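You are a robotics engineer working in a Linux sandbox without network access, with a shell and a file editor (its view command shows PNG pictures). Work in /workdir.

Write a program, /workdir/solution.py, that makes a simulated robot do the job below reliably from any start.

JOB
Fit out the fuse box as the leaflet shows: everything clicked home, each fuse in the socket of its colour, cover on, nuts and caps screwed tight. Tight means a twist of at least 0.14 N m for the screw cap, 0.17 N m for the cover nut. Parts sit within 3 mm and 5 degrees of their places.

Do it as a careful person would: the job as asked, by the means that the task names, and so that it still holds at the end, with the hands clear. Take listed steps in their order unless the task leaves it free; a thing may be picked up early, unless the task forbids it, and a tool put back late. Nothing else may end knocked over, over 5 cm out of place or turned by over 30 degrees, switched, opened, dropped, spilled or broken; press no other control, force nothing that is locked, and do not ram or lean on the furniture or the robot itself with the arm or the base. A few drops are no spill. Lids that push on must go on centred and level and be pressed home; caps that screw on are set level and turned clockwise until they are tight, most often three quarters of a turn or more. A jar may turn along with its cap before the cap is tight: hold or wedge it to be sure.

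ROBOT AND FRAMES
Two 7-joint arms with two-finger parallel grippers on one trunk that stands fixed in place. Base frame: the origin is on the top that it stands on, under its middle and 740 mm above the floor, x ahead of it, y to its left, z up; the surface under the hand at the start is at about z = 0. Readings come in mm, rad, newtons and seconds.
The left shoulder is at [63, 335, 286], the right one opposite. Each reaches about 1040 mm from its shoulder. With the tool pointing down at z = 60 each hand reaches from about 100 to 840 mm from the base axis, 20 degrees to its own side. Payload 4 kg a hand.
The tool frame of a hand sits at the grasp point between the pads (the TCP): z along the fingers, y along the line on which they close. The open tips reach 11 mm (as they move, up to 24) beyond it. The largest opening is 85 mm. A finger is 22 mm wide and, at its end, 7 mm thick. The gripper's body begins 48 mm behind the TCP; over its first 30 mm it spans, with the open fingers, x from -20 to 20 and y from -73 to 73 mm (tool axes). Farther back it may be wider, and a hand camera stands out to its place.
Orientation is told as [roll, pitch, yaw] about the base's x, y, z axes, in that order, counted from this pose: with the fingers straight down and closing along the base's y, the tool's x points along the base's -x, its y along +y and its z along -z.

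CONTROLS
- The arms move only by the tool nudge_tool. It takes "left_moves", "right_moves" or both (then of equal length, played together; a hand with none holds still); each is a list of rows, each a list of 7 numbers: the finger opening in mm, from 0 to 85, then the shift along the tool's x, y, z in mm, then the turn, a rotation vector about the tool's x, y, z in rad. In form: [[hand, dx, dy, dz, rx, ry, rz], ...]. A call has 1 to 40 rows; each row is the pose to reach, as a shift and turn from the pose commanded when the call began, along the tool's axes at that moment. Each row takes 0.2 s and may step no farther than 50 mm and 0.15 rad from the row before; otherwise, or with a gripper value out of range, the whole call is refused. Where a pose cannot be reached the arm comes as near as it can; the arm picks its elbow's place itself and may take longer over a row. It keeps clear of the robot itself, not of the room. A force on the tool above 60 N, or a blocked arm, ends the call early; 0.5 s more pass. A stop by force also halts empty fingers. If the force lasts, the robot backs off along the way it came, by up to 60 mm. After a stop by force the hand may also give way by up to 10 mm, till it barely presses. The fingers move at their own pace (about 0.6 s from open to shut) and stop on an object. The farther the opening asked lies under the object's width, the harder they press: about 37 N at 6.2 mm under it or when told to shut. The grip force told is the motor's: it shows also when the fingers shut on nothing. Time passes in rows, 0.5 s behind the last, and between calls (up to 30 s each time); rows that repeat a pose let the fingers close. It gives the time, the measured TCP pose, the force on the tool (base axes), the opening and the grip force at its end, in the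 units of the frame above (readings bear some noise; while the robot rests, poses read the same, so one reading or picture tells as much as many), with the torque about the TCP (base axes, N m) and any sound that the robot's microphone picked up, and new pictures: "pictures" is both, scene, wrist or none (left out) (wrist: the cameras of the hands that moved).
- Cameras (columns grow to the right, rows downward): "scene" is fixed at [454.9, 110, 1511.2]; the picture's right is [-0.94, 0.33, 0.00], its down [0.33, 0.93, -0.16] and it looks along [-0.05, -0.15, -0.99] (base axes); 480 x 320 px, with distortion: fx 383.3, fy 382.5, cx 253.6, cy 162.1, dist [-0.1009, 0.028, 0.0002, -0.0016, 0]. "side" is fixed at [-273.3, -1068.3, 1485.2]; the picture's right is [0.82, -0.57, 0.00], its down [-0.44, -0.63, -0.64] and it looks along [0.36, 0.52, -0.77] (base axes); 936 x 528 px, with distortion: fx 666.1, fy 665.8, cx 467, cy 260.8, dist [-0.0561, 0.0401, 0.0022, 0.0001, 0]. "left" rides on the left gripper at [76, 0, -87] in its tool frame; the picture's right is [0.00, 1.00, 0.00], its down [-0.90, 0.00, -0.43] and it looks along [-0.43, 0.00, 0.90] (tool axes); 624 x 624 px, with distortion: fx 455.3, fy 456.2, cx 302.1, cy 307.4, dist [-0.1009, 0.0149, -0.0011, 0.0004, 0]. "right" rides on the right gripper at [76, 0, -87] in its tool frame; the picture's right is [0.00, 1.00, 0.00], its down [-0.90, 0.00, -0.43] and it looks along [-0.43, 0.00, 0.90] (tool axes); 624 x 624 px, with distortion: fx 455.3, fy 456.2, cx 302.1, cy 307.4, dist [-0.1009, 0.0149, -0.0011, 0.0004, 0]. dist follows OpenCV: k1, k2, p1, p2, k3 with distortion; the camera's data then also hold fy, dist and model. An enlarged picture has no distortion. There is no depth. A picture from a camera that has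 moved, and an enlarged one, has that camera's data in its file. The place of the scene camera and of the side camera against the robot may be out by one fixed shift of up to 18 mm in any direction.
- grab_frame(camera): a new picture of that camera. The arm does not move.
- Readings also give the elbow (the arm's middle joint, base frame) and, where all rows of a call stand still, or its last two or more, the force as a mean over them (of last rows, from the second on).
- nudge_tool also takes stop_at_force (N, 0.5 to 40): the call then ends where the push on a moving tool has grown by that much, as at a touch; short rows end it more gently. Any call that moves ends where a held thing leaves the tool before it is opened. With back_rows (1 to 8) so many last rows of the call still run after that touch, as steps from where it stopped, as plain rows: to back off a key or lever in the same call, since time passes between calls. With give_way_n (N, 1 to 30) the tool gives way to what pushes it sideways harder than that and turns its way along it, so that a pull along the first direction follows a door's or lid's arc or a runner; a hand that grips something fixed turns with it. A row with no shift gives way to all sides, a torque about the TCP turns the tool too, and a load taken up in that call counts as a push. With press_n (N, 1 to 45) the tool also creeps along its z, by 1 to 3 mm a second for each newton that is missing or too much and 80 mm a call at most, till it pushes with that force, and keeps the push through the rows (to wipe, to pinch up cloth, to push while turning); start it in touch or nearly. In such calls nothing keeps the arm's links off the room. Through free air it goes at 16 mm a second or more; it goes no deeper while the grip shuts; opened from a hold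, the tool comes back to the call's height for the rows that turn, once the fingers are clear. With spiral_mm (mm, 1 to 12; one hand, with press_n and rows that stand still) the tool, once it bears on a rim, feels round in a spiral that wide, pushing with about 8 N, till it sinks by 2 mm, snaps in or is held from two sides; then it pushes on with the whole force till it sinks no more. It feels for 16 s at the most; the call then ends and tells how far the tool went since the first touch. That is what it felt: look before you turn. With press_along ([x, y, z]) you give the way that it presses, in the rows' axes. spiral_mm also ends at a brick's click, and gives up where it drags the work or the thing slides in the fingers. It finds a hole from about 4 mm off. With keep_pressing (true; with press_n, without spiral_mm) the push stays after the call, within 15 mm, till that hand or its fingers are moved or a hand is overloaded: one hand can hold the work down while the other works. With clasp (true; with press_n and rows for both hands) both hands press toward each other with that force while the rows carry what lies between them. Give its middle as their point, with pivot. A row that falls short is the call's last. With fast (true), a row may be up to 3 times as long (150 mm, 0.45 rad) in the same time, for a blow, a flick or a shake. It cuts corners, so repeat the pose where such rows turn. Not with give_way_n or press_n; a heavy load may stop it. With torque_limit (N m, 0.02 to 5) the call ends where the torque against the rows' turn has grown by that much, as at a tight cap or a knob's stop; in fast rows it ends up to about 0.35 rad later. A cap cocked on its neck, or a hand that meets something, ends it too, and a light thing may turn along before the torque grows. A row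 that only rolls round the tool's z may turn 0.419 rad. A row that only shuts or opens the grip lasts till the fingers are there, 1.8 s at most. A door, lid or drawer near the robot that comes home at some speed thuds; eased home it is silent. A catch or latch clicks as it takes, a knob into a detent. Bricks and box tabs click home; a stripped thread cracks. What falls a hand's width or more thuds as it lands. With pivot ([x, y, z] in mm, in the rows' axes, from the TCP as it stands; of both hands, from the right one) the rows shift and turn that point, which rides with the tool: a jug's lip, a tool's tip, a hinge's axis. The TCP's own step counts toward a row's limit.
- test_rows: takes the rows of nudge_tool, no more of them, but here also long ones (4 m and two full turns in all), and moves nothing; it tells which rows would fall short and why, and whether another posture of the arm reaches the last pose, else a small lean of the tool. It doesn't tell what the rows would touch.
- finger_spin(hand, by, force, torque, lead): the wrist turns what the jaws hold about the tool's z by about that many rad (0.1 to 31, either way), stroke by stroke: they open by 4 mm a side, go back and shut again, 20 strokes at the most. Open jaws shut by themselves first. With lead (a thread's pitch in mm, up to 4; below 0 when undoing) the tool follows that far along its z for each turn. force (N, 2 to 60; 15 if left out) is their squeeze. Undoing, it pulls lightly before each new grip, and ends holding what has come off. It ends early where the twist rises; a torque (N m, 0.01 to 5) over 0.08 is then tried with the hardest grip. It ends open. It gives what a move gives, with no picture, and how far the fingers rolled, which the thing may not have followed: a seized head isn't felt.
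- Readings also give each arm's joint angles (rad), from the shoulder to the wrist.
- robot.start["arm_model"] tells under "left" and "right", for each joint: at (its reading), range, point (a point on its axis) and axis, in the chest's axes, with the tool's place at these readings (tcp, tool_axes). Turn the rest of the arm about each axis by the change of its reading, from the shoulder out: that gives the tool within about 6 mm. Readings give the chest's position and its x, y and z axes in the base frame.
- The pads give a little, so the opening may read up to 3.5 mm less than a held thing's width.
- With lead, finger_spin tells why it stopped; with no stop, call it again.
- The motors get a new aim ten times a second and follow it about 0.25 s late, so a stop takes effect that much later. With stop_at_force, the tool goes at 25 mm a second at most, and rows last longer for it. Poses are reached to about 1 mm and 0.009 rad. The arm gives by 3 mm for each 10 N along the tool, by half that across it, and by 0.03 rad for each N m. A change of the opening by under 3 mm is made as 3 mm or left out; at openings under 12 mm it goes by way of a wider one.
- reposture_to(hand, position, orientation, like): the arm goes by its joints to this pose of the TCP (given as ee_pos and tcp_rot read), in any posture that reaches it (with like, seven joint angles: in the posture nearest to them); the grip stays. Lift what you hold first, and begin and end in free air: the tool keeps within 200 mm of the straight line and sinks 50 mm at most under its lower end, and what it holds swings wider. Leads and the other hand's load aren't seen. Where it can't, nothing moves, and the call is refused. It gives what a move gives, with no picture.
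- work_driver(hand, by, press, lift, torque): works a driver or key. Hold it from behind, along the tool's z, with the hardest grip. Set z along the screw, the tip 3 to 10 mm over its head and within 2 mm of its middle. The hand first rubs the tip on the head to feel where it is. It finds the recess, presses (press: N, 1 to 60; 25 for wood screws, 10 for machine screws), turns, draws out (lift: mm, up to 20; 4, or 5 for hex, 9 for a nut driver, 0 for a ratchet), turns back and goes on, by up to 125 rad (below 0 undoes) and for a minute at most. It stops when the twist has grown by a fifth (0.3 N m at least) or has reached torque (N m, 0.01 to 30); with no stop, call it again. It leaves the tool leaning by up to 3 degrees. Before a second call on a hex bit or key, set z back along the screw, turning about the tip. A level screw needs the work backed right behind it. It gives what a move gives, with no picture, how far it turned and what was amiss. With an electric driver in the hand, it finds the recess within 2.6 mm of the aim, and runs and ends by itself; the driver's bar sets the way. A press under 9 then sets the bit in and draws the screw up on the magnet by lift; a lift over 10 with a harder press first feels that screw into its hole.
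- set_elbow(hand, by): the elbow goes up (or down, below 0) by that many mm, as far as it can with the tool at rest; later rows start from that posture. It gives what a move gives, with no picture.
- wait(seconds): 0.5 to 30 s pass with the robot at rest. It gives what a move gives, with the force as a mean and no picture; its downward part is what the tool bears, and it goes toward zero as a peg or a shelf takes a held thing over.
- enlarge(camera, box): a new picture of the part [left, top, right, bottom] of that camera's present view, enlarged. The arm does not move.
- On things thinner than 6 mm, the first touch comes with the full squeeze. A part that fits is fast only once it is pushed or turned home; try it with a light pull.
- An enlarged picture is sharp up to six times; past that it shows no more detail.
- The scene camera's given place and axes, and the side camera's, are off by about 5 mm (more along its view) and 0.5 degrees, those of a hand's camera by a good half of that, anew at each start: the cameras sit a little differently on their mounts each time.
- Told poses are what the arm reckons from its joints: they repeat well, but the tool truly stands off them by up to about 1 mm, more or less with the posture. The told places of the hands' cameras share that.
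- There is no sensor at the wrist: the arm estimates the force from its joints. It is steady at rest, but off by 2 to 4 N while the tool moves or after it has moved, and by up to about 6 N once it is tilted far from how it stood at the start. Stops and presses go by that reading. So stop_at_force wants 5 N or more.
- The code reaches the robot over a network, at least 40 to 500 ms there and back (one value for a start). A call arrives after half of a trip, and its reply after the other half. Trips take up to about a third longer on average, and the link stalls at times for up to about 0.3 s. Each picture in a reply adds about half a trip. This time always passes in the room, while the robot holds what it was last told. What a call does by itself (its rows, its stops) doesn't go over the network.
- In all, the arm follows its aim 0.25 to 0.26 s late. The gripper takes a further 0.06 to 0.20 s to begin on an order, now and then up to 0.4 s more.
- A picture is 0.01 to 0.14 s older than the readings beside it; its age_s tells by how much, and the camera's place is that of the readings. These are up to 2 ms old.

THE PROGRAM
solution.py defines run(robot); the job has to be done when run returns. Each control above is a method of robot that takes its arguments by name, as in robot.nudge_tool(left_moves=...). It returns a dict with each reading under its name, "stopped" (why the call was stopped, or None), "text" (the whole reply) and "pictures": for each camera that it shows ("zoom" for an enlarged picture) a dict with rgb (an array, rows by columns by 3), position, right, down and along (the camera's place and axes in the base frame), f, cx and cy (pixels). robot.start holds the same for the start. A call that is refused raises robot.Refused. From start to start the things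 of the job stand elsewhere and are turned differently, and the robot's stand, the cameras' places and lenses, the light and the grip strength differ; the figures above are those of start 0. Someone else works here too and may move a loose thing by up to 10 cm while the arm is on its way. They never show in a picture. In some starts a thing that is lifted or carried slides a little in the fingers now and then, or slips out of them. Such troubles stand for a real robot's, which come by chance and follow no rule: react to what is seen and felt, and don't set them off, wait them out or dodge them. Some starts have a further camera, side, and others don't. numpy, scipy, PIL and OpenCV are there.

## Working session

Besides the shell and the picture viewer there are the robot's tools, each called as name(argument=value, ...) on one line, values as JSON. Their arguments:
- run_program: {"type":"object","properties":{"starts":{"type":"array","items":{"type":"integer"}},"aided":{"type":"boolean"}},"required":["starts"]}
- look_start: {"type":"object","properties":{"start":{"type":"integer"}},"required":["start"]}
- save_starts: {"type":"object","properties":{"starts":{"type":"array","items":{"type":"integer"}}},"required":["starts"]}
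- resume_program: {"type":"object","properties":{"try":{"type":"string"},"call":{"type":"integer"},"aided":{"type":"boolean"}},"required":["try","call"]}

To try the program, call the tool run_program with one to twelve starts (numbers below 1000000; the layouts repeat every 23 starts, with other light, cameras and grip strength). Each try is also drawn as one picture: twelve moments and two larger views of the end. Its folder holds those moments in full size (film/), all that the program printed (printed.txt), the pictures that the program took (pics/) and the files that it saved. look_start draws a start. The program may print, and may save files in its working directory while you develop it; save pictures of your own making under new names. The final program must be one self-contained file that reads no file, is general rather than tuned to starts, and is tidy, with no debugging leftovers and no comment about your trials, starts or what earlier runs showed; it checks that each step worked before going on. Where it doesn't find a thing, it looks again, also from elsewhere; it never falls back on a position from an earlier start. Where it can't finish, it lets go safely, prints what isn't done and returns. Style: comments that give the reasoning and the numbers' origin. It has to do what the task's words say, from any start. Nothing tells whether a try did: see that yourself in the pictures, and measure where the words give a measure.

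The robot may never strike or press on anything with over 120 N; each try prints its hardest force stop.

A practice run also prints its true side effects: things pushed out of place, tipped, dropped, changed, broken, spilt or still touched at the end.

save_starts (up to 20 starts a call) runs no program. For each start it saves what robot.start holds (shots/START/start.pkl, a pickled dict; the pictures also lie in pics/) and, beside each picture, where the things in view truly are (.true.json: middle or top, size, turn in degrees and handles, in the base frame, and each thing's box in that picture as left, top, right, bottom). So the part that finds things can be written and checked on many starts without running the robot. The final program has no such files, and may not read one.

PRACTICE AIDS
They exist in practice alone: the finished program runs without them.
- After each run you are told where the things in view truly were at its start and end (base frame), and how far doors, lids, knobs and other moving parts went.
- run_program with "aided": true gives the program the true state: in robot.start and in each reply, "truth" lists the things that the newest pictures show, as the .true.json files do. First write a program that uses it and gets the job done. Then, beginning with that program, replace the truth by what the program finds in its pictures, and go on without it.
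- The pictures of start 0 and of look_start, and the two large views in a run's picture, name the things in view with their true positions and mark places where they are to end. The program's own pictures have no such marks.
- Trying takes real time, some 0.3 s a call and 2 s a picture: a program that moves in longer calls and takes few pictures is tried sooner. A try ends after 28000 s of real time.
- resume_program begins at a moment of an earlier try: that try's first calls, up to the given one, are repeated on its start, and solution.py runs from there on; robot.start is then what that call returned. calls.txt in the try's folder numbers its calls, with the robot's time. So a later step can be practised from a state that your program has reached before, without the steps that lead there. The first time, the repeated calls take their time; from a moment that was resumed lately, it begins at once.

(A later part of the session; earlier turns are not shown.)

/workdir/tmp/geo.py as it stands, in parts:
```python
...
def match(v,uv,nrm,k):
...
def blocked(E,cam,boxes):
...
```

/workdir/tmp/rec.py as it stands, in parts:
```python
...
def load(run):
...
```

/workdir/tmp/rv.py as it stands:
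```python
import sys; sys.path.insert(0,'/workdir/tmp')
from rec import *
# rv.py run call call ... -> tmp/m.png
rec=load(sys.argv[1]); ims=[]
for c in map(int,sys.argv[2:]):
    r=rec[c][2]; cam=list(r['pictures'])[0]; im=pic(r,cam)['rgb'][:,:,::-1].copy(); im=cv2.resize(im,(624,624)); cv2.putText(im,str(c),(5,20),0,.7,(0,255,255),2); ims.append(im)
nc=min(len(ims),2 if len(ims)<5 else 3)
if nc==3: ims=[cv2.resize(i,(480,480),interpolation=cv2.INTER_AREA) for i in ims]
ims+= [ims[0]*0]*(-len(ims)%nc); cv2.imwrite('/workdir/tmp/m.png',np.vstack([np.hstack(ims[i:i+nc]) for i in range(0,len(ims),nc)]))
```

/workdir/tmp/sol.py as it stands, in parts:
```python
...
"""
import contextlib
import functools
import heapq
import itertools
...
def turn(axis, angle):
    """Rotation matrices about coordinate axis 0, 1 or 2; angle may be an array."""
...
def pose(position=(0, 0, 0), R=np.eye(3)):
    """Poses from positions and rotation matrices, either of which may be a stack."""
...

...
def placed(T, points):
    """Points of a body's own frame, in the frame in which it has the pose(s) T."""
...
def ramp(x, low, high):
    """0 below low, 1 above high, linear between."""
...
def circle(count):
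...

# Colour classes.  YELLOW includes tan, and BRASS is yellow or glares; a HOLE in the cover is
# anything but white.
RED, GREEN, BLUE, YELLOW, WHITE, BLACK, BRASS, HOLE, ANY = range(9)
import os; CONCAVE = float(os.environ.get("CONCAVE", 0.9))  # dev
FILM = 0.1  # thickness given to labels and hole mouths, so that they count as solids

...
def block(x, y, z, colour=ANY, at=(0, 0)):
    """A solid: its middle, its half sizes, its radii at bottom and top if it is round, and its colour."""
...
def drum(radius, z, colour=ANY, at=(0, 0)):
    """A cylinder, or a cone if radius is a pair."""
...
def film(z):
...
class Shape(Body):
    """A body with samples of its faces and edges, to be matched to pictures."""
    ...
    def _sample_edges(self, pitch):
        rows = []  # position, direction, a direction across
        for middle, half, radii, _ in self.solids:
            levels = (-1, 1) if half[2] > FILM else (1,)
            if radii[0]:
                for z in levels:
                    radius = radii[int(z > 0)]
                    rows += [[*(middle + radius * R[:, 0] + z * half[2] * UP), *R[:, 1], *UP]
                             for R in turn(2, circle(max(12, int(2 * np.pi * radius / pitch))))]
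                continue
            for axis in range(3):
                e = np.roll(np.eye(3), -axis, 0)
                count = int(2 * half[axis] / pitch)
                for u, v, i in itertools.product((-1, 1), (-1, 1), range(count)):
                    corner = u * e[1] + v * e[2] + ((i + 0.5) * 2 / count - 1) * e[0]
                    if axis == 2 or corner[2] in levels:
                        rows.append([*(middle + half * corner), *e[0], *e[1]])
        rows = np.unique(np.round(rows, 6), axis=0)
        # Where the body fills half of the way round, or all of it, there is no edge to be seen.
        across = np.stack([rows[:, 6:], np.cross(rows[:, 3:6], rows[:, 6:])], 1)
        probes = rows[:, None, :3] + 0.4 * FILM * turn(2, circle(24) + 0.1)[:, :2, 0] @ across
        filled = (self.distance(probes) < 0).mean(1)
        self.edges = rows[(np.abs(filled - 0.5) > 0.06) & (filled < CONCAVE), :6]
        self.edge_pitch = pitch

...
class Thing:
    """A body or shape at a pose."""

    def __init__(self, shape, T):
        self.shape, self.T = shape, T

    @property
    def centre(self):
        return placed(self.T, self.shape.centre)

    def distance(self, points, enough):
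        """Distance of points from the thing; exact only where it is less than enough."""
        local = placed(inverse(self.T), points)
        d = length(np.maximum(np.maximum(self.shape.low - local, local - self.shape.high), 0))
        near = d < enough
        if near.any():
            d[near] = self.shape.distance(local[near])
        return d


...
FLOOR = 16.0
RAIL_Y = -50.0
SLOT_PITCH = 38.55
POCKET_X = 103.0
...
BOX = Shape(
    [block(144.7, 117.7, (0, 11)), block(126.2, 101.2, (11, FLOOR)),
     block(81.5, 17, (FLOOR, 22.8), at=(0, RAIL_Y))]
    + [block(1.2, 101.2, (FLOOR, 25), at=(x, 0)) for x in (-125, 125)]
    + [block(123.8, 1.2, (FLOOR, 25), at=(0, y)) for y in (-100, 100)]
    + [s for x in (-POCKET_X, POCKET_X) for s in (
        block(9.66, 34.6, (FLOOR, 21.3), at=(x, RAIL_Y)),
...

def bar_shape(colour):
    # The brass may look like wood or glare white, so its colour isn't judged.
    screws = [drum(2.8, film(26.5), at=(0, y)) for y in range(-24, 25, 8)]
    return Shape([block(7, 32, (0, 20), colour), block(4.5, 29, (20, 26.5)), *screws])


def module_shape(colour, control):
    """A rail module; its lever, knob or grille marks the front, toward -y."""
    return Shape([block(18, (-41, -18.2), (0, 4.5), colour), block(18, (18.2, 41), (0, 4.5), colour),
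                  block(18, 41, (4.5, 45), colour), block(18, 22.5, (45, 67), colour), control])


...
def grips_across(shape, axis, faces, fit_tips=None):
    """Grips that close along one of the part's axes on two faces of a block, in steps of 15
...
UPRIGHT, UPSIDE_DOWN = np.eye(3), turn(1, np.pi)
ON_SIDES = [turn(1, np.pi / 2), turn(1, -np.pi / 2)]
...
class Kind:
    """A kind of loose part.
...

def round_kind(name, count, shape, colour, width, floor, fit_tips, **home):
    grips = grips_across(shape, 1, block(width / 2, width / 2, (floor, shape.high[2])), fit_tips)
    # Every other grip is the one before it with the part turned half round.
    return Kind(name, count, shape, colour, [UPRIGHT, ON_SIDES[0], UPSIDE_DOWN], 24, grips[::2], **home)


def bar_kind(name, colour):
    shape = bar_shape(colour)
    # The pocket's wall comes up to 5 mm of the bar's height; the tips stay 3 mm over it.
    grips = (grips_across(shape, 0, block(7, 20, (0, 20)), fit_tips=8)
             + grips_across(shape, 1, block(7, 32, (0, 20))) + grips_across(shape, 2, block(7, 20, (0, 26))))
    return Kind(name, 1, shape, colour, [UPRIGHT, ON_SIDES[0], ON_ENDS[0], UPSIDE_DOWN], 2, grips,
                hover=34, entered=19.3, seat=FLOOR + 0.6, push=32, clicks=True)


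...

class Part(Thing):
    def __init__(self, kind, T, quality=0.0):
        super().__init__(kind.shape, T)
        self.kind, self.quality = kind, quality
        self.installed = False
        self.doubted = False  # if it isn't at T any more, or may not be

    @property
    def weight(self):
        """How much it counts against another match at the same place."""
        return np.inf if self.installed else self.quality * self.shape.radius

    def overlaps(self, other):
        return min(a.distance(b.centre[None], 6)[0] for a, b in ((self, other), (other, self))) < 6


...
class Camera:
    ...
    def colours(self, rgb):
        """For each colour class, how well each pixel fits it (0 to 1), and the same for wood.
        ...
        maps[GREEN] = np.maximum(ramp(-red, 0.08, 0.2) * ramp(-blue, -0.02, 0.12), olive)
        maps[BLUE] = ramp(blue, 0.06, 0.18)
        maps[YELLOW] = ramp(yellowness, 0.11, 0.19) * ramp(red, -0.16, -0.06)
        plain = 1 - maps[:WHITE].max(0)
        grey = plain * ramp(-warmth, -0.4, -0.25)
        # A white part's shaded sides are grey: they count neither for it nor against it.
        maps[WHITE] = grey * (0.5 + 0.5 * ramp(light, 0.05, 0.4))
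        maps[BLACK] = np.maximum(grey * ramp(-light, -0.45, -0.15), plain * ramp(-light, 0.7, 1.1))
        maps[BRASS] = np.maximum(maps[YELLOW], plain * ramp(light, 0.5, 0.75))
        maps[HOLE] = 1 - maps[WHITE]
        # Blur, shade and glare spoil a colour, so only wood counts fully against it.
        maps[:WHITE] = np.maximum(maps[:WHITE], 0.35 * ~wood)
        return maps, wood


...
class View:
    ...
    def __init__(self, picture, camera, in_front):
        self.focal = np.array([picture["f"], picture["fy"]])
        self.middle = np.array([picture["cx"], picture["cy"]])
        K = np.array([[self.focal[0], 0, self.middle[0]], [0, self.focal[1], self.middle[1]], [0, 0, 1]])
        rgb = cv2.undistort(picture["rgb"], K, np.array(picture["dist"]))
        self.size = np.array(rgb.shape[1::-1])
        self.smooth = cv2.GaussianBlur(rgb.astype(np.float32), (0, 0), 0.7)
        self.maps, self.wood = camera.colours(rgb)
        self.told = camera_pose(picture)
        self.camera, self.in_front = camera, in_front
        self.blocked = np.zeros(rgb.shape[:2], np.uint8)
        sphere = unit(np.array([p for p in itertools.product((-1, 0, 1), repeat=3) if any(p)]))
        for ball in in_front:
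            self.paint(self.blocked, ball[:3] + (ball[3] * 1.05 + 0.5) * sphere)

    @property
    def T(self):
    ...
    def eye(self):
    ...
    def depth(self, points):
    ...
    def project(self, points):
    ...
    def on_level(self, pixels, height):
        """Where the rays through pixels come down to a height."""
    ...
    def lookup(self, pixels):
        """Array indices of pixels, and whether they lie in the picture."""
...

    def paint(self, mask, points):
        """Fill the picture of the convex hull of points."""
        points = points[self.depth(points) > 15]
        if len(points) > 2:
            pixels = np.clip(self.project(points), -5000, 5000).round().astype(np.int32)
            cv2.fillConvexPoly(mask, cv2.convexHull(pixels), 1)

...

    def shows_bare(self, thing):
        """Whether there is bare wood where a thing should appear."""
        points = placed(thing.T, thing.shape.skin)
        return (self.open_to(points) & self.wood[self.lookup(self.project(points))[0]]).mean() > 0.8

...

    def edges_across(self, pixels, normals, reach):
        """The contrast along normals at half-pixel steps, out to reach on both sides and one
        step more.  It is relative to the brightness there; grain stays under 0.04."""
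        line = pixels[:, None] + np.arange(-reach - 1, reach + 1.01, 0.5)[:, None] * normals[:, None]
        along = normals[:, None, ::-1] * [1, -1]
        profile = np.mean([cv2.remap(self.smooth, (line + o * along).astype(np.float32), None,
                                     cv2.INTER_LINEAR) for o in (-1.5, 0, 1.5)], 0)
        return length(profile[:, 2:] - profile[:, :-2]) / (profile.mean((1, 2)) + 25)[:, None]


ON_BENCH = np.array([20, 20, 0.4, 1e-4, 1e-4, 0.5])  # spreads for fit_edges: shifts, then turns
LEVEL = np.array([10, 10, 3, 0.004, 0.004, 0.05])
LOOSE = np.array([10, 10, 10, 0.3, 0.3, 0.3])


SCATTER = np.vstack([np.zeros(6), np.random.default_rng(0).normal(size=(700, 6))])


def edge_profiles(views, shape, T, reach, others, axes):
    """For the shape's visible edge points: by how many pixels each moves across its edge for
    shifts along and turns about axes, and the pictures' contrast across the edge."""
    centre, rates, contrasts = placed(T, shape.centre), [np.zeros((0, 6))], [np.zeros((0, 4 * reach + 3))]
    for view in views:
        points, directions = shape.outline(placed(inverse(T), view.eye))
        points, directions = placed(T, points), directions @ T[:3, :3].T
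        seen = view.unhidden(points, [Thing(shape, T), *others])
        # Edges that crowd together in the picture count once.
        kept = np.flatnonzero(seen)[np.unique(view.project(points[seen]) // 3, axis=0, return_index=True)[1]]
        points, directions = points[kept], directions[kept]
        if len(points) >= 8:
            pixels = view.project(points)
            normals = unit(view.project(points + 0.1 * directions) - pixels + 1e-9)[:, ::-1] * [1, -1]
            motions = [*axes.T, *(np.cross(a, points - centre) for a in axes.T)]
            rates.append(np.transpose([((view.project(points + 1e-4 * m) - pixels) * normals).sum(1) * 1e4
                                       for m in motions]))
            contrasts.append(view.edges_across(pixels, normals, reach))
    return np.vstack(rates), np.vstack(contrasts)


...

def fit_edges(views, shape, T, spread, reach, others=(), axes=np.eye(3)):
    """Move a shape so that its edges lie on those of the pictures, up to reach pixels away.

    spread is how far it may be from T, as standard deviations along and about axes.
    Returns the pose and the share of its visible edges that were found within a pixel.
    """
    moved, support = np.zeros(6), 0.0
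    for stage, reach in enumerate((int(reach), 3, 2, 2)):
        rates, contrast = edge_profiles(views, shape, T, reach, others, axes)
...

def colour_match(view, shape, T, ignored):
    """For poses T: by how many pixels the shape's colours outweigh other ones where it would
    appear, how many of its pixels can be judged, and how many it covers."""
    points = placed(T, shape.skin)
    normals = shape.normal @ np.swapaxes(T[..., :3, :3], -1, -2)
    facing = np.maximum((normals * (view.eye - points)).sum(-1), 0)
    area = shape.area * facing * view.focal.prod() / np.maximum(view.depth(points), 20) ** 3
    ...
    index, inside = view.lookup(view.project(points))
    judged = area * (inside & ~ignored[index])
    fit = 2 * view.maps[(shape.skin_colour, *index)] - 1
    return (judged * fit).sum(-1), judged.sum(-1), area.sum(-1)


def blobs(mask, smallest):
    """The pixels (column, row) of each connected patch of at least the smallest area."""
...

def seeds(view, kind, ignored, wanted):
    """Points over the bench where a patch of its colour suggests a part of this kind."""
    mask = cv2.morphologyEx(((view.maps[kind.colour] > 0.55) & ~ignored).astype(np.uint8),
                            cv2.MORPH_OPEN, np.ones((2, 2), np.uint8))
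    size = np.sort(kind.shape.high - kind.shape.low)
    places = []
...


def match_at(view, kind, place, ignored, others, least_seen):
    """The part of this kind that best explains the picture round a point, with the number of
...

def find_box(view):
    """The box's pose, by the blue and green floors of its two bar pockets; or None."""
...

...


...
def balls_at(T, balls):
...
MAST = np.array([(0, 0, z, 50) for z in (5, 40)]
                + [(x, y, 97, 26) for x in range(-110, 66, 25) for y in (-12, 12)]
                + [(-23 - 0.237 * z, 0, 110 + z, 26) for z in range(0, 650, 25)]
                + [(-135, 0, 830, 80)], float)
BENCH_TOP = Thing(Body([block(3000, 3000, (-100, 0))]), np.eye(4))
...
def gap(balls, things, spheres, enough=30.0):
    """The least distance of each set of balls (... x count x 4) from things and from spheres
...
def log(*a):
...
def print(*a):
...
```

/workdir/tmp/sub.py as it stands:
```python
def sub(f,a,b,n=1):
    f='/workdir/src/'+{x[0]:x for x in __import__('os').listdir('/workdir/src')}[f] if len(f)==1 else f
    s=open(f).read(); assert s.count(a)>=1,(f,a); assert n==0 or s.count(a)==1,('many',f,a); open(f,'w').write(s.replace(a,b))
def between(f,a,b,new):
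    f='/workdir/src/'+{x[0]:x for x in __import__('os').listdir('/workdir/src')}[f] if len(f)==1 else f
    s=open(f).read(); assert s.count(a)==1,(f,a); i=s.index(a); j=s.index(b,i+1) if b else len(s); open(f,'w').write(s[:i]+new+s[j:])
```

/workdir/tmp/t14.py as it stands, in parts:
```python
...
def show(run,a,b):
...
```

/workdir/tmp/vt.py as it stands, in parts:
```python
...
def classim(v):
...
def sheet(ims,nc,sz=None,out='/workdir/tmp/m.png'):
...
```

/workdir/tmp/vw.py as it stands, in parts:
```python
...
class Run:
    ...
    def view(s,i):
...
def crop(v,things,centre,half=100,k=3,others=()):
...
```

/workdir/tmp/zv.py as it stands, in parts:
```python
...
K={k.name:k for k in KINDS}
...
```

```bash
cd /workdir/tmp; python - <<'E'
from rec import *
rec=load('020_start13')
print([i for i,(n,k,r) in enumerate(rec) if n=='grab_frame'])
E
python rv.py 020_start13 14 212 407 515 535 657 2>&1 | tail -3; sed -n 1,60p ../runs/020_start13/log.txt
```

```text
[8, 10, 13, 15, 20, 22, 25, 28, 30, 32, 36, 38, 40, 46, 54, 57, 59, 70, 72, 78, 86, 89, 91, 103, 105, 111, 119, 122, 124, 135, 137, 150, 152, 158, 166, 169, 171, 182, 184, 197, 199, 206, 214, 217, 219, 232, 234, 240, 248, 251, 253, 266, 268, 274, 284, 289, 291, 304, 306, 312, 328, 330, 336, 344, 347, 349, 361, 362, 366, 369, 372, 375, 378, 380, 393, 395, 402, 410, 415, 417, 423, 438, 440, 446, 454, 460, 462, 468, 476, 482, 484, 490, 498, 501, 503, 509, 517, 520, 522, 529, 537, 540, 542, 548, 558, 561, 563, 569, 579, 582, 584, 590, 599, 605, 607, 613, 622, 628, 630, 642, 644, 650, 659, 667, 669, 675, 684]
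    r=rec[c][2]; cam=list(r['pictures'])[0]; im=pic(r,cam)['rgb'][:,:,::-1].copy(); im=cv2.resize(im,(624,624)); cv2.putText(im,str(c),(5,20),0,.7,(0,255,255),2); ims.append(im)
                     ~~~~~~~~~~~~~~~~~~~^^^
IndexError: list index out of range
  10   20.6    box 0 [0. 0. 0.] [371.5  21.9   0.9] support 0.90
  13   29.2    box 270 [0. 0. 0.] [381.6  18.8   1.1] support 0.89
  15   35.6    box 150 [ 0. -0.  0.] [375.2  22.2   1.6] support 0.49
  15   35.6    mount [2.95 6.54 0.97] [-0.1  1.5  0. ] box [375.   15.3   0. ] 0.0003 misfit [-0.1 -0.1 -0.3  0.1  0.1  0.3  0.4  0.   0.  -0.3  0.3 -0.   0.7  1.6  0.2 -0.   0.3  0. ]
  20   51.4    box 120 [ 0.   -0.    0.01] [376.7  15.2   1.4] support 0.90
  22   57.7    box 210 [ 0.   -0.    0.01] [375.7  17.2   1.7] support 0.91
  25   67.0    box 300 [ 0.   -0.    0.01] [372.7  16.    1.5] support 0.91
  25   67.0    mount [ 1.06 -1.36  1.54] [ 0.1  1.1 -0. ] box [374.8  15.5   0. ] 0.0088 misfit [-0.5 -0.1 -0.2  0.4  0.6  0.3  0.1 -0.5 -0.   0.2  0.5  0.1  0.   0.1 -0.1  0.3  0.5  0.   0.3 -0.3  0.4  0.   0.2 -0. ]
  25   67.0    found nut [208.  55.   6.] up 1.0 quality 0.72 []
  25   67.0    found nut [184.  -8.   6.] up 1.0 quality 0.71 []
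  25   67.0    found cap [175. -90.  17.] up 1.0 quality 0.82 []
  28   89.0    found earth-leakage breaker [ 338. -243.   18.] up -0.0 quality 0.79 []
  28   89.0    found grommet [239. 235.  13.] up 1.0 quality 0.85 []
  28   89.0    found yellow fuse [ 266. -237.   25.] up 1.0 quality 0.79 []
  28   89.0    found grommet [152. 273.  13.] up 1.0 quality 0.89 []
  28   89.0    found blue fuse [ 170. -170.   25.] up 1.0 quality 0.78 []
  28   89.0    found green fuse [ 212. -186.   25.] up 1.0 quality 0.74 []
  30   99.5    found cover [470. 366.  35.] up 1.0 quality 0.99 []
  30   99.5    found grommet [219. 456.  13.] up 1.0 quality 0.81 []
  32  109.1    found main switch [ 342. -345.   18.] up -0.0 quality 0.93 []
  32  109.1    found neutral bar [ 536. -360.    7.] up 0.0 quality 0.92 []
  32  109.1    found cap [ 517. -274.   17.] up 1.0 quality 0.75 []
  32  109.1    found cap [ 159. -326.   17.] up 1.0 quality 0.72 []
  36  125.8    found timer [ 333. -495.   18.] up 0.0 quality 0.94 []
  36  125.8    found bell transformer [ 602. -267.   18.] up -0.0 quality 0.82 []
  36  125.8    found earth bar [ 434. -484.    7.] up -0.0 quality 0.87 []
  36  125.8    found cap [ 509. -494.   17.] up 1.0 quality 0.77 []
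  36  125.8    found red fuse [ 540. -444.   25.] up 1.0 quality 0.96 []
  36  125.8 STEP grommet real 199
  36  125.8 SURVEY 20 missing [] colours (1, 0, 2, 3) least q 0.75
  36  125.8   plan right final lean 0 0 opening 41.0 cost 4.2 14.3
  38  138.5    close look (array([ 0.5,  0.1, -0. ]), 'up 1.0 quality 0.82')
  40  140.6    last look [ 0.1 -0.  -0.1] 0.000 support 0.85 colour 0.97
  46  151.6    held loose [-0.88 -0.61  1.3 ] [ 0.   0.3 -0. ] support 0.61
  46  151.6    held tight [-0.2  -0.54  0.  ] [ 0. -0. -0.] support 0.56
  46  151.6    box [-0.45  0.83  0.31] support 0.66
  50  157.3    touch 20.7 [-0.6  0.9] grip 24.5
  51  160.5    !! nudge_tool stopped in row 5 (right hand): it sank and bears again, or is held from two sides; the commanded pose is now the measured one snap
  51  160.5    spiral 16.3 [-1.1 -0.1]  it sank and bears again, or is held fro
  54  163.4    check [ 0.3 -0.2 -1.3] 0.000 support 0.77
  54  163.4 STEP grommet real 256
  54  163.4   plan right [100. 120.   0.] lean 15 15 opening 41.0 cost 2.4 6.6
  57  170.1    close look (array([ 1.8, -0.8, -0. ]), 'up 1.0 quality 0.78')
  59  172.3    last look [-0.5  0.8 -0. ] 0.000 support 0.81 colour 0.85
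  67  187.7   plan right final lean 0 0 opening 41.0 cost 2.0 4.5
  70  192.7    close look (array([ 0.5,  2. , -0. ]), 'up 1.0 quality 0.71')
  72  194.8    last look [-0.1  0.5 -0.1] 0.000 support 0.62 colour 0.90
  78  205.2    held loose [-0.8  -0.57  0.34] [0.1 0.2 0. ] support 0.63
  78  205.2    held tight [-0.61 -0.56 -0.  ] [ 0.  0. -0.] support 0.63
  78  205.2    box [-0.16  0.35  0.13] support 0.61
  82  211.0    touch 19.1 [-0.5  0.2] grip 24.8
  83  212.8    pressed 16.1 [-0.7  0.2] [-8.6 -9.8 31.2] {'None', 'snap'}
  86  216.5    check [ 0.2  0.1 -0.7] 0.000 support 0.76
  86  216.5 STEP grommet real 335
  86  216.5   plan right [100. 120.   0.] lean 15 15 opening 41.0 cost 4.7 22.3
  89  224.1    close look (array([ 1.3, -0.8, -0. ]), 'up 1.0 quality 0.78')
  91  226.7    last look [-0.5  0.1 -0.1] 0.000 support 0.77 colour 0.96
 100  246.3   plan right final lean 0 0 opening 41.0 cost 1.9 15.4
 103  251.1    close look (array([-0.1,  0.1, -0.1]), 'up 1.0 quality 0.76')
 105  253.3    last look [-0.1  0.2 -0.1] 0.000 support 0.79 colour 0.90
```

```bash
cd /workdir/tmp; python rv.py 020_start13 22 214 410 517 537 684 2>&1 | tail -3
```

```text
(no output)
```

View /workdir/tmp/m.png

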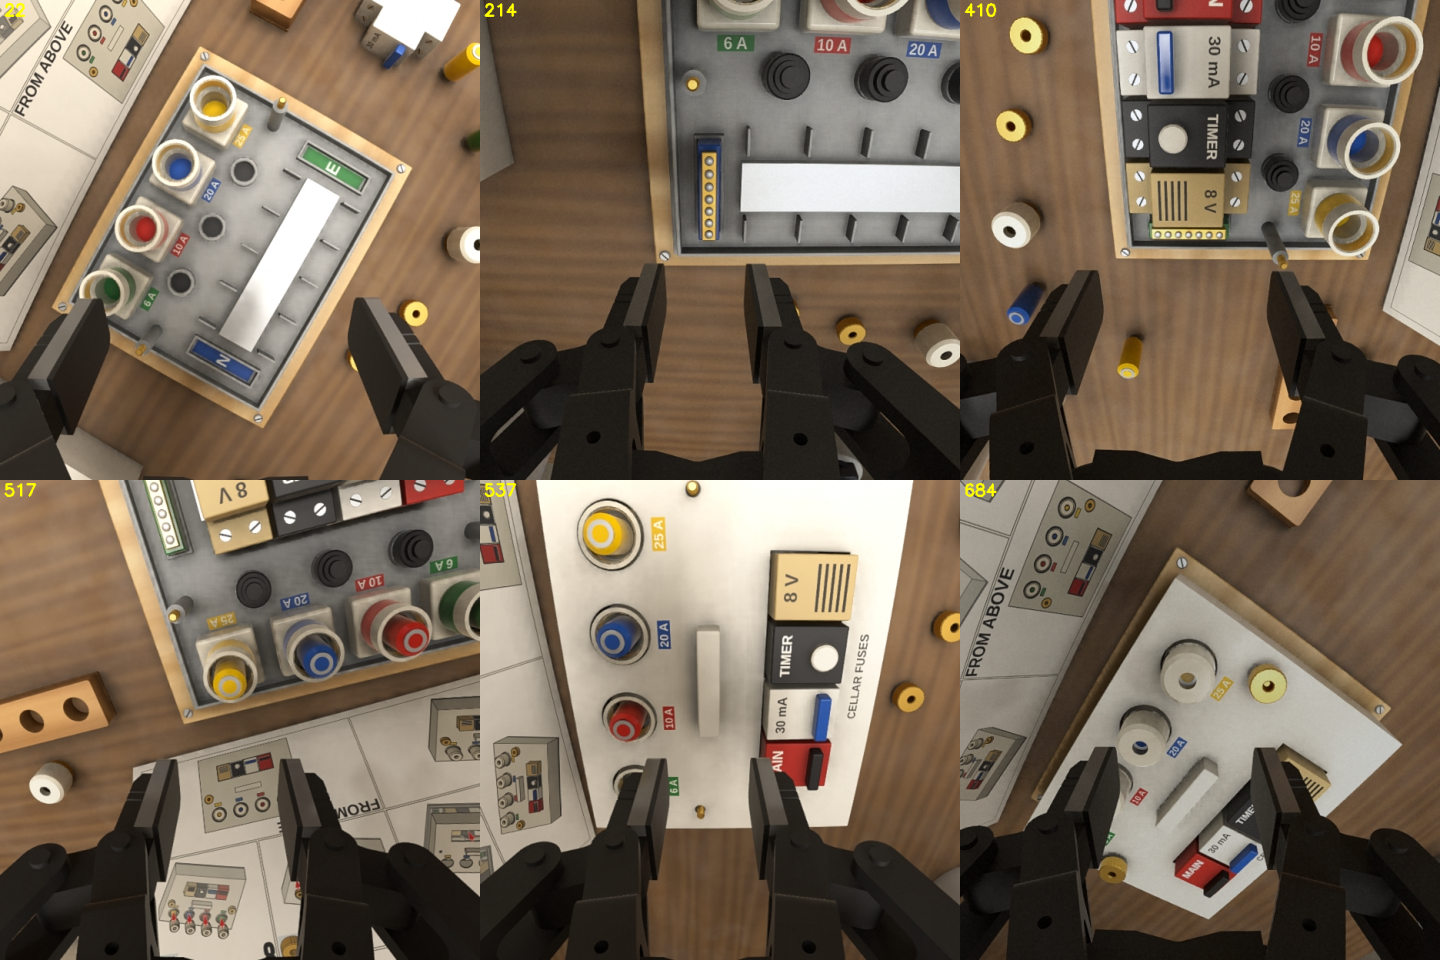

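```bash
cd /workdir/tmp; cat > t31.py <<'E'
from zv import *
cases=pickle.load(open('bench1.pkl','rb'))
ims=[]
for tag,_,calls,name,T in cases:
    if tag not in('020_start12','020_start10'): continue
    R=Run(tag); k=K[name]; c=placed(T,k.shape.centre)
    for run,i in calls[:3]:
        v=R.view(i); u=v.project(c).astype(int); h=90
        im=np.clip(v.smooth[:,:,::-1],0,255).astype(np.uint8); cl=classim(v)
        for a in (im,cl):
            a=cv2.copyMakeBorder(a,h,h,h,h,cv2.BORDER_CONSTANT)[u[1]:u[1]+2*h,u[0]:u[0]+2*h]; ims.append(cv2.resize(a,(240,240)))
sheet(ims,6)
E
python t31.py
```

```text
(no output)
```

View /workdir/tmp/m.png

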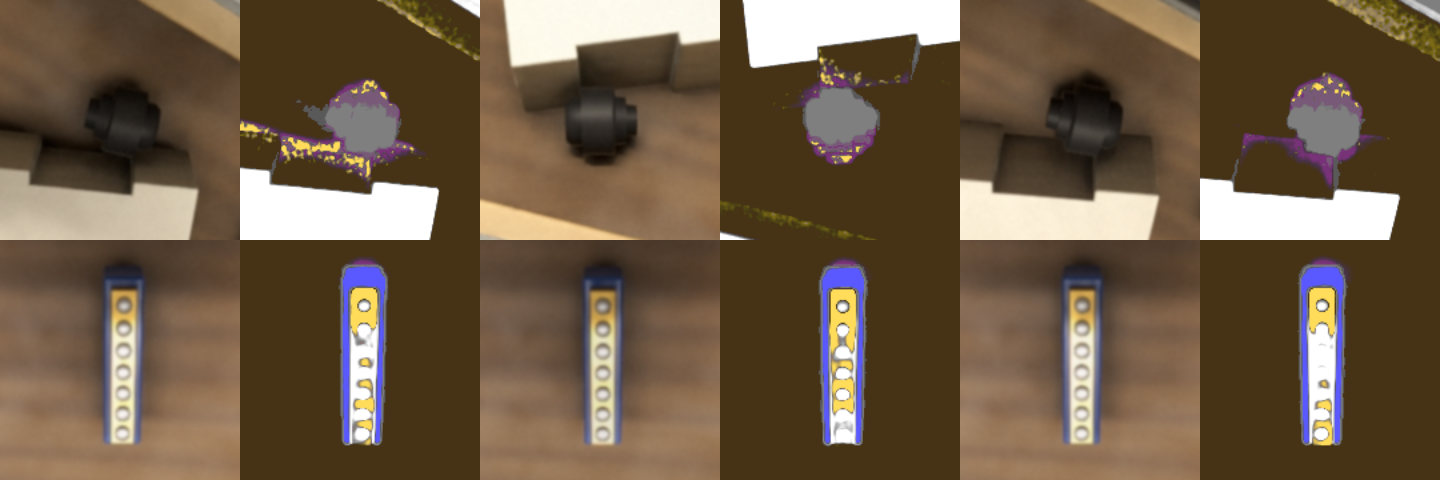

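```bash
cd /workdir/tmp; cat > t32.py <<'E'
from zv import *
R=Run('020_start13')
box0=pose((374.8,15.5,0),turn(2,-np.pi/2+0.009))
import itertools
def fins(y0,y1,h,t=0.8): return [block(t,(y0,y1) if s>0 else (-y1,-y0),(FLOOR,h),at=(i*SLOT_PITCH,RAIL_Y)) for i in range(-2,3) for s in (-1,1)]
vs=[]
for i in (22,54,86,119,166,214):
    v=R.view(i); T,s=fit_edges([v],BOX,box0,np.array([3,3,3,.002,.002,.01]),14); print(i,s,T[:3,3],np.arctan2(T[1,0],T[0,0])+np.pi/2); vs.append((v,T))
def score(p):
    sh=Shape(fins(*p)); tot=0
    for v,T in vs[1:]:
        r,c=edge_profiles([v],sh,T,1,[Thing(BOX,T)],np.eye(3))
        if len(c): tot+=np.minimum(c[:,2:5].max(1),.3).mean()
    return tot
res=sorted([(score(p),p) for p in itertools.product((22,24,26,28),(36,38,40,42),(22,24,26,28,30))],reverse=True); print(res[:8])
sh=Shape(fins(*res[0][1])); ims=[]
for v,T in (vs[3],vs[4],vs[5]):
    ims.append(crop(v,[Thing(sh,T)],placed(T,[0,-50,20]) if v is not vs[5][0] else placed(T,[-50,-50,20]),110,2))
sheet(ims,3)
E
python t32.py
```

```text
22 0.8723221936589546 [375.14  15.28   0.09] 0.004228634753483007
54 0.81786133960047 [375.2   15.36  -0.36] -0.003592767808239028
86 0.805607476635514 [375.5   15.09   0.65] -0.0036696370420394864
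119 0.7154471544715447 [375.52  14.74   0.16] -0.003816384925547256
166 0.7346072186836518 [375.58  15.54   0.41] -0.0030232094095650197
214 0.7454909819639278 [375.02  15.22   0.08] -0.0028845133672417145
[(1.1825517727320072, (22, 40, 24)), (1.156237229629699, (22, 40, 26)), (1.1193992762253253, (24, 40, 24)), (1.086056972767232, (26, 40, 24)), (1.0834919407677792, (22, 38, 24)), (1.0817575736082845, (24, 40, 26)), (1.0729728555519586, (22, 36, 24)), (1.0629546228747455, (22, 36, 26))]
```

View /workdir/tmp/m.png

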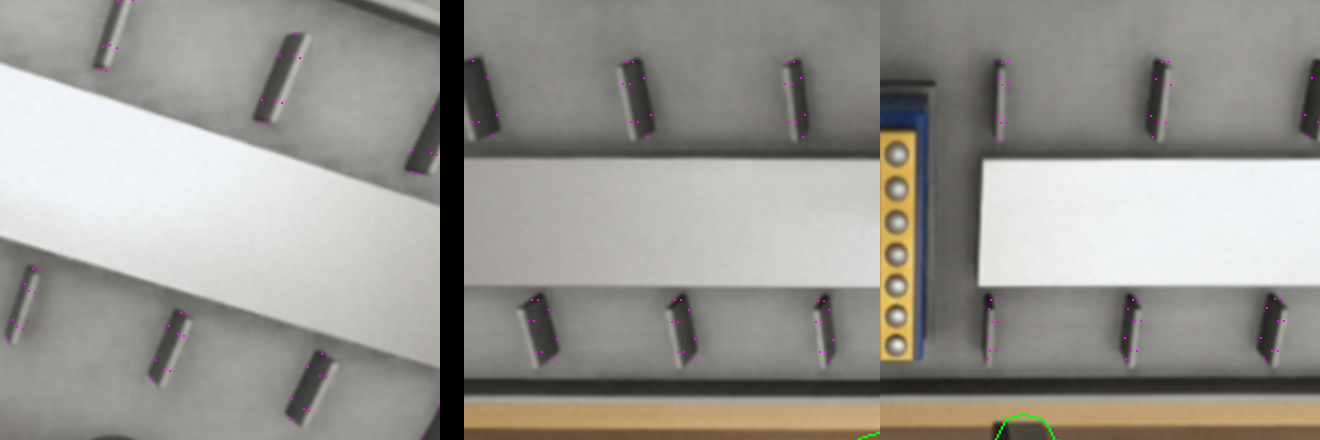

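```bash
cd /workdir/tmp; cat > p1.py <<'E'
from sub import *
sub('b','''import os; CONCAVE = float(os.environ.get("CONCAVE", 0.9))  # dev\n''','')
sub('b','(filled < CONCAVE)','(filled < 0.9)')
sub('b','''    + [s for x in (-POCKET_X, POCKET_X) for s in (''','''    + [block(1, 9, (FLOOR, 24.7), at=(i * SLOT_PITCH, RAIL_Y + y)) for i in range(-2, 3) for y in (-31, 31)]
    + [s for x in (-POCKET_X, POCKET_X) for s in (''')
between('b','def bar_shape(colour):','def module_shape','''def bar_shape(colour):
    # The margins beside the brass are blocks of their own, so that they get samples.
    return Shape([block(x, 32, (0, 20), colour) for x in ((-7, -4.5), 4.5, (4.5, 7))]
                 + [block(4.5, 29, (20, 26.5), BRASS)]
                 + [drum(2.8, film(26.5), at=(0, y)) for y in range(-24, 25, 8)])


''')
sub('b','BRASS is yellow or glares; a HOLE in the cover is\n# anything but white.','BRASS is yellow or glares, or may look like\n# wood; a HOLE in the cover is anything but white.')
sub('c','maps[BRASS] = np.maximum(maps[YELLOW], plain * ramp(light, 0.5, 0.75))','maps[BRASS] = 0.5 + 0.5 * np.maximum(maps[YELLOW], ramp(light, 0.5, 0.75))') if False else None
sub('d','maps[BRASS] = np.maximum(maps[YELLOW], plain * ramp(light, 0.5, 0.75))','maps[BRASS] = 0.5 + 0.5 * np.maximum(maps[YELLOW], plain * ramp(light, 0.5, 0.75))')
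sub('d','        return maps, wood','        return maps.astype(np.float16), wood')
sub('a','import contextlib\n','import contextlib\nimport copy\n')

# axial grips
between('c','def round_kind','def bar_kind','''def round_kind(name, count, shape, colour, width, floor, fit_tips, **home):
    # Every other grip is the one before it with the part turned half round.
    grips = grips_across(shape, 1, block(width / 2, width / 2, (floor, shape.high[2])), fit_tips)[::2]
    # Lying close to something, it may leave room only for a grip by its ends.
    grips += grips_across(shape, 2, block(width / 2 - 3, 20, (0, shape.high[2])))[:2]
    return Kind(name, count, shape, colour, [UPRIGHT, ON_SIDES[0], UPSIDE_DOWN], 24, grips, **home)


''')
between('c','class Part(Thing):','    @property\n    def weight','''class Part(Thing):
    """A part, with the pictures that have shown it at its pose, and whether it lies flat on the bench."""

    def __init__(self, kind, T, quality=0.0, views=(), flat=True):
        super().__init__(kind.shape, T)
        self.kind, self.quality, self.views, self.flat = kind, quality, views, flat
        self.installed = False
        self.doubted = False  # if it isn't at T any more, or may not be

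''')

between('d','    def paint(self, mask, points):','    def shows_bare','''    def paint(self, mask, points, value=1):
        """Fill the picture of the convex hull of points."""
        points = points[self.depth(points) > 15]
        if len(points) > 2:
            pixels = np.clip(self.project(points), -5000, 5000).round().astype(np.int32)
            cv2.fillConvexPoly(mask, cv2.convexHull(pixels), float(value))

    def tops(self, things):
        """For each pixel the top of the highest solid of things that shows there, or 0.
        The outlines are two pixels wider all round, for the blur."""
        tops = np.zeros(self.blocked.shape, np.float32)
        solids = [placed(thing.T, corners) for thing in things for corners in thing.shape.corners()]
        for corners in sorted(solids, key=lambda corners: corners[:, 2].max()):
            self.paint(tops, corners, corners[:, 2].max())
        return cv2.dilate(tops, np.ones((5, 5), np.uint8))

    def heed(self, things):
        """Note for each pixel the height under which the robot or things may hide a point."""
        self.known, self.hidden_under = things, np.where(self.blocked, np.inf, self.tops(things))
        return self

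''')
sub('d','''        self.camera, self.in_front = camera, in_front
''','''        self.camera = camera
''')
sub('d','''(ball[3] * 1.05 + 0.5) * sphere)
''','''(ball[3] * 1.05 + 0.5) * sphere)
        self.heed([])
''')
sub('d','''    def edges_across(self''','''    def changes_since(self, before):
        """A copy of this view in which a part can only be where an earlier picture from the
        same place was different, and the mask of those pixels."""
        pixels = np.stack(np.meshgrid(*map(np.arange, self.size)), -1)
        old = cv2.remap(before.smooth, before.project(self.on_level(pixels, 40)).astype(np.float32), None,
                        cv2.INTER_LINEAR, borderMode=cv2.BORDER_REPLICATE)
        new, old, near = np.log(self.smooth + 10), np.log(old + 10), np.ones((3, 3), np.uint8)
        new -= np.median(new - old, (0, 1))  # the exposure may differ
        # A pixel has changed if it is unlike all old ones next to it; grain stays under 0.08.
        change = np.maximum(new - cv2.dilate(old, near), cv2.erode(old, near) - new).max(-1)
        # A white part on white shows by its rim alone, so each patch is filled out.
        mask = np.zeros_like(self.blocked)
        for patch in blobs(cv2.dilate(((change > 0.12) & (self.blocked == 0)).astype(np.uint8), near), 100):
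            cv2.fillConvexPoly(mask, cv2.convexHull(patch.astype(np.int32)), 1)
        view = copy.copy(self)
        view.maps = self.maps * mask
        return view, mask

    def edges_across(self''')
sub('d','def edge_profiles(views, shape, T, reach, others, axes):','def edge_profiles(views, shape, T, reach, axes):')
sub('d','[Thing(shape, T), *others])','[Thing(shape, T), *view.known])')
sub('d','def fit_edges(views, shape, T, spread, reach, others=(), axes=np.eye(3)):','def fit_edges(views, shape, T, spread, reach, axes=np.eye(3)):')
sub('d','edge_profiles(views, shape, T, reach, others, axes)','edge_profiles(views, shape, T, reach, axes)')
sub('d','def colour_match(view, shape, T, ignored):','def colour_match(view, shape, T):')
sub('d','''    judged = area * (inside & ~ignored[index])
    fit = 2 * view.maps[(shape.skin_colour, *index)] - 1
''','''    judged = area * (inside & (points[..., 2] > view.hidden_under[index]))
    fit = 2 * view.maps[(shape.skin_colour, *index)].astype(float) - 1
''')
sub('d','''def seeds(view, kind, ignored, wanted):''','''def seeds(view, kind, wanted):''')
sub('d','& ~ignored).astype(np.uint8),','& (view.hidden_under == 0)).astype(np.uint8),')
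between('d','def match_at(','def find_box','''def colour_score(views, shape, T):
    return sum(colour_match(view, shape, T)[0] for view in views)


def flat_guesses(views, kind, place, sectors):
    """Parts lying flat on the bench round a point, placed so as to fit the pictures' colours.
    Most look much alike from both ends, so each of so many sectors of yaw gives its own."""
    shape, eye = kind.shape, views[-1].eye
    around = np.array([(x, y, 0) for x in (-1, 0, 1) for y in (-1, 0, 1)])
    for rest in kind.rests:
        spins = not (kind.is_round and abs(rest[2, 2]) > 0.9)
        at = (eye + (place - eye) * (placed(rest, shape.centre)[2] - eye[2]) / (place - eye)[2]) * [1, 1, 0]
        for yaws in np.split(circle(24), sectors) if spins else [np.zeros(1)]:
            best_at, stride = at, 0.25 * shape.radius
            for halving in range(5):
                T = pose((best_at + stride * around)[:, None], turn(2, yaws)) @ rest
                i, j = np.unravel_index(colour_score(views, shape, T).argmax(), T.shape[:2])
                best_at, stride = best_at + stride * around[i], stride * 0.55
                yaws = yaws[j] + np.array([0, -0.17, 0.17] if spins else [0]) * 0.6 ** halving
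            yield Part(kind, T[i, j])


def free_guesses(views, kind, places):
    """Parts that lie anyhow, as on or against other things, with their middles near places.
    Random poses climb toward the pictures' colours by ever smaller steps; the better ones go on."""
    shape, chance = kind.shape, np.random.default_rng(0)
    T = pose(chance.choice(places, 300), Rotation.from_quat(chance.normal(size=(300, 4))).as_matrix())
    for step, survivors in zip(0.5 * 0.7 ** np.arange(8), (200, 120, 80, 60, 50, 40, 30, 24)):
        steps = step * SCATTER[:20]
        T = T[:, None] @ pose(0.7 * shape.radius * steps[:, :3], Rotation.from_rotvec(steps[:, 3:]).as_matrix())
        scores = colour_score(views, shape, T @ pose(-shape.centre))
        T = T[range(len(T)), scores.argmax(1)][np.argsort(-scores.max(1))[:survivors]]
    return [Part(kind, middle @ pose(-shape.centre), flat=False) for middle in T]


def best_match(views, guesses, least_seen):
    """The part that best explains the pictures, from guesses that are fitted to their edges,
    with the number of pixels that it explains; or (None, 0).  Its quality is that in the last
    picture, where the share least_seen of it must show."""
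    def odds(part):
        if not part.flat:  # with its greater freedom it can be made to fit better by chance
            return 0.8
        # From afar a part on its head looks like one on its foot, which is far more common.
        return 1 if part.T[2, 2] > -0.9 else 0.8 if views[-1].depth(part.centre) < 300 else 0.5

    scored = [(odds(guess) * colour_score(views, guess.shape, guess.T), guess) for guess in guesses]
    best, most, enough = None, 0, max(10, 0.6 * max(score for score, _ in scored))
    for guess in (guess for score, guess in scored if score > enough):
        shape, spread, explained = guess.shape, ON_BENCH if guess.flat else LOOSE, 0
        reach = np.clip(6 * views[-1].focal[0] / views[-1].depth(guess.centre), 4, 20)  # 6 mm
        T, support = fit_edges(views, shape, guess.T, spread, reach)
        for view in views:
            if len(views) > 1:  # each picture's place is off by its own mm or so
                T_there, support = fit_edges([view], shape, T, np.minimum(spread, NEARLY), 3)
            score, judged, whole = colour_match(view, shape, T if len(views) == 1 else T_there)
            explained += odds(guess) * score * support ** 2
        # It can't be sunk into another thing.
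        sunk = -gap(balls_at(T, guess.kind.balls * [1, 1, 1, 0]), [BENCH_TOP, *views[-1].known], MAST)
        explained *= 1 - 0.6 * ramp(sunk, 2, 6)
        if judged > least_seen * whole and explained > most:
            quality = support * ramp(score / judged, 0.05, 0.45)
            best, most = Part(guess.kind, T, quality, views, guess.flat), explained
    return best, most


def stands_alone(view, part):
    """Whether there is mostly bare wood round a part, so that it isn't a piece of something
    larger.  What can't be seen counts half."""
    inner = np.pad(view.tops([part]) > 0, 3).astype(np.uint8)
    ring = np.argwhere(cv2.dilate(inner, np.ones((7, 7), np.uint8)) > inner) - 3
    index, inside = view.lookup(ring[:, ::-1])
    return inside.mean() > 0.9 and np.where(view.hidden_under[index] > 0, 0.5, ~view.wood[index]).mean() < 0.22


GOOD = 0.5  # true matches come out over 0.6, chance ones under 0.4


def find_parts(view, kinds, wanted, least=GOOD):
    """Parts of these kinds that lie on the bench in a picture, apart from the things it heeds.
    wanted tells for points whether to search there; least is the quality asked for."""
    matches = [best_match([view], flat_guesses([view], kind, place, 2), 0.7)
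               for kind in kinds for place in seeds(view, kind, wanted)]
    parts = []
    for part, _ in sorted(matches, key=lambda m: -m[1]):
        if part and part.quality > least and stands_alone(view, part):
            _, judged, whole = colour_match(view, part.shape, part.T)
            if judged > 0.6 * whole:  # else a better match has explained these pixels
                parts.append(part)
                view.heed([*view.known, part])
    return parts


def find_again(views, part):
    """A part near where it is believed to be, in pictures of which the last is a close one; or None."""
    guesses = [part, *flat_guesses(views, part.kind, part.centre, 8)] if part.flat else [part]
    seen, _ = best_match(views, guesses, 0.3)
    if len(views) > 1 and not (seen and seen.flat and seen.quality > 0.6):
        guesses += free_guesses(views, part.kind, [part.centre])
        seen, _ = best_match(views, guesses, 0.3)
    return seen


def find_fallen(views, earlier, kind, known):
    """A part of this kind that has come into view since earlier pictures were taken from the
    same places, wherever and however it lies; or None."""
    views, masks = zip(*(view.changes_since(before) for view, before in zip(views, earlier)))
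    views, matches = [view.heed(known) for view in views], [(None, 0)]
    for view, mask in zip(views, masks):
        for patch in sorted(blobs(mask, 150), key=len)[-3:]:
            places = view.on_level(patch.mean(0), np.arange(10, 125, 5)[:, None])
            # Along that ray, only places that have changed in the other pictures too will do.
            for other, other_mask in zip(views, masks):
                index, _ = other.lookup(other.project(places))
                places = places[(other_mask[index] > 0) | (other.hidden_under[index] > places[:, 2])]
            if len(places):
                matches.append(best_match(views, free_guesses(views, kind, places), 0))
    return max(matches, key=lambda match: match[1])[0]


''')
sub('d','''LOOSE = np.array([10, 10, 10, 0.3, 0.3, 0.3])


''','''LOOSE = np.array([10, 10, 10, 0.3, 0.3, 0.3])
NEARLY = np.array([1, 1, 1, 0.005, 0.005, 0.005])

''')
E
python p1.py; grep -n "taken_by\|match_at\|outline_mask\|find_parts\|fit_edges(\|colour_match(\|in_front" ../src/[e-z]*.py
```

```text
../src/g_arm.py:148:        in_front = links[3][0] if rest_of_robot is None else np.vstack([rest_of_robot, *np.hstack(links)])
../src/g_arm.py:149:        return View(picture, self.camera, in_front)
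../src/i_job.py:90:            open_ = inside & ~view.taken_by(known and self.things())[index]
../src/i_job.py:109:        for part in find_parts(view, kinds, known, self.on_bench, least):
../src/i_job.py:146:            T, support = fit_edges([view], BOX, self.box, LOOSE * [1, 1, 1, 0.1, 0.1, 0.1], 18)
../src/i_job.py:210:        seen, _ = match_at(view, part.kind, part.centre, view.taken_by(others), others, 0.3)
../src/i_job.py:244:        part.T, support = fit_edges([view], part.shape, pick.at, ON_BENCH * [0.1, 0.1, 1, 1, 1, 0.1], 12, others)
../src/i_job.py:245:        score, judged, _ = colour_match(view, part.shape, part.T, view.taken_by([]))
../src/i_job.py:288:        loose, s1 = fit_edges([view], part.shape, expected, np.array([3, 1, 3, 0.01, 0.1, 0.01]), 24, axes=axes)
../src/i_job.py:289:        tight, s2 = fit_edges([view], part.shape, expected, np.array([1, 1, 0.02, 0.001, 0.001, 0.005]), 9, axes=axes)
../src/i_job.py:297:        box, support = fit_edges([view], BOX, arm.box, np.array([2, 2, 2, 0.001, 0.001, 0.003]), 10, self.parts)
../src/i_job.py:318:        T, support = fit_edges([view], part.shape, part.T, LEVEL * [0.3, 0.3, 1, 1, 1, 1], 10, self.things(but=part))
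```

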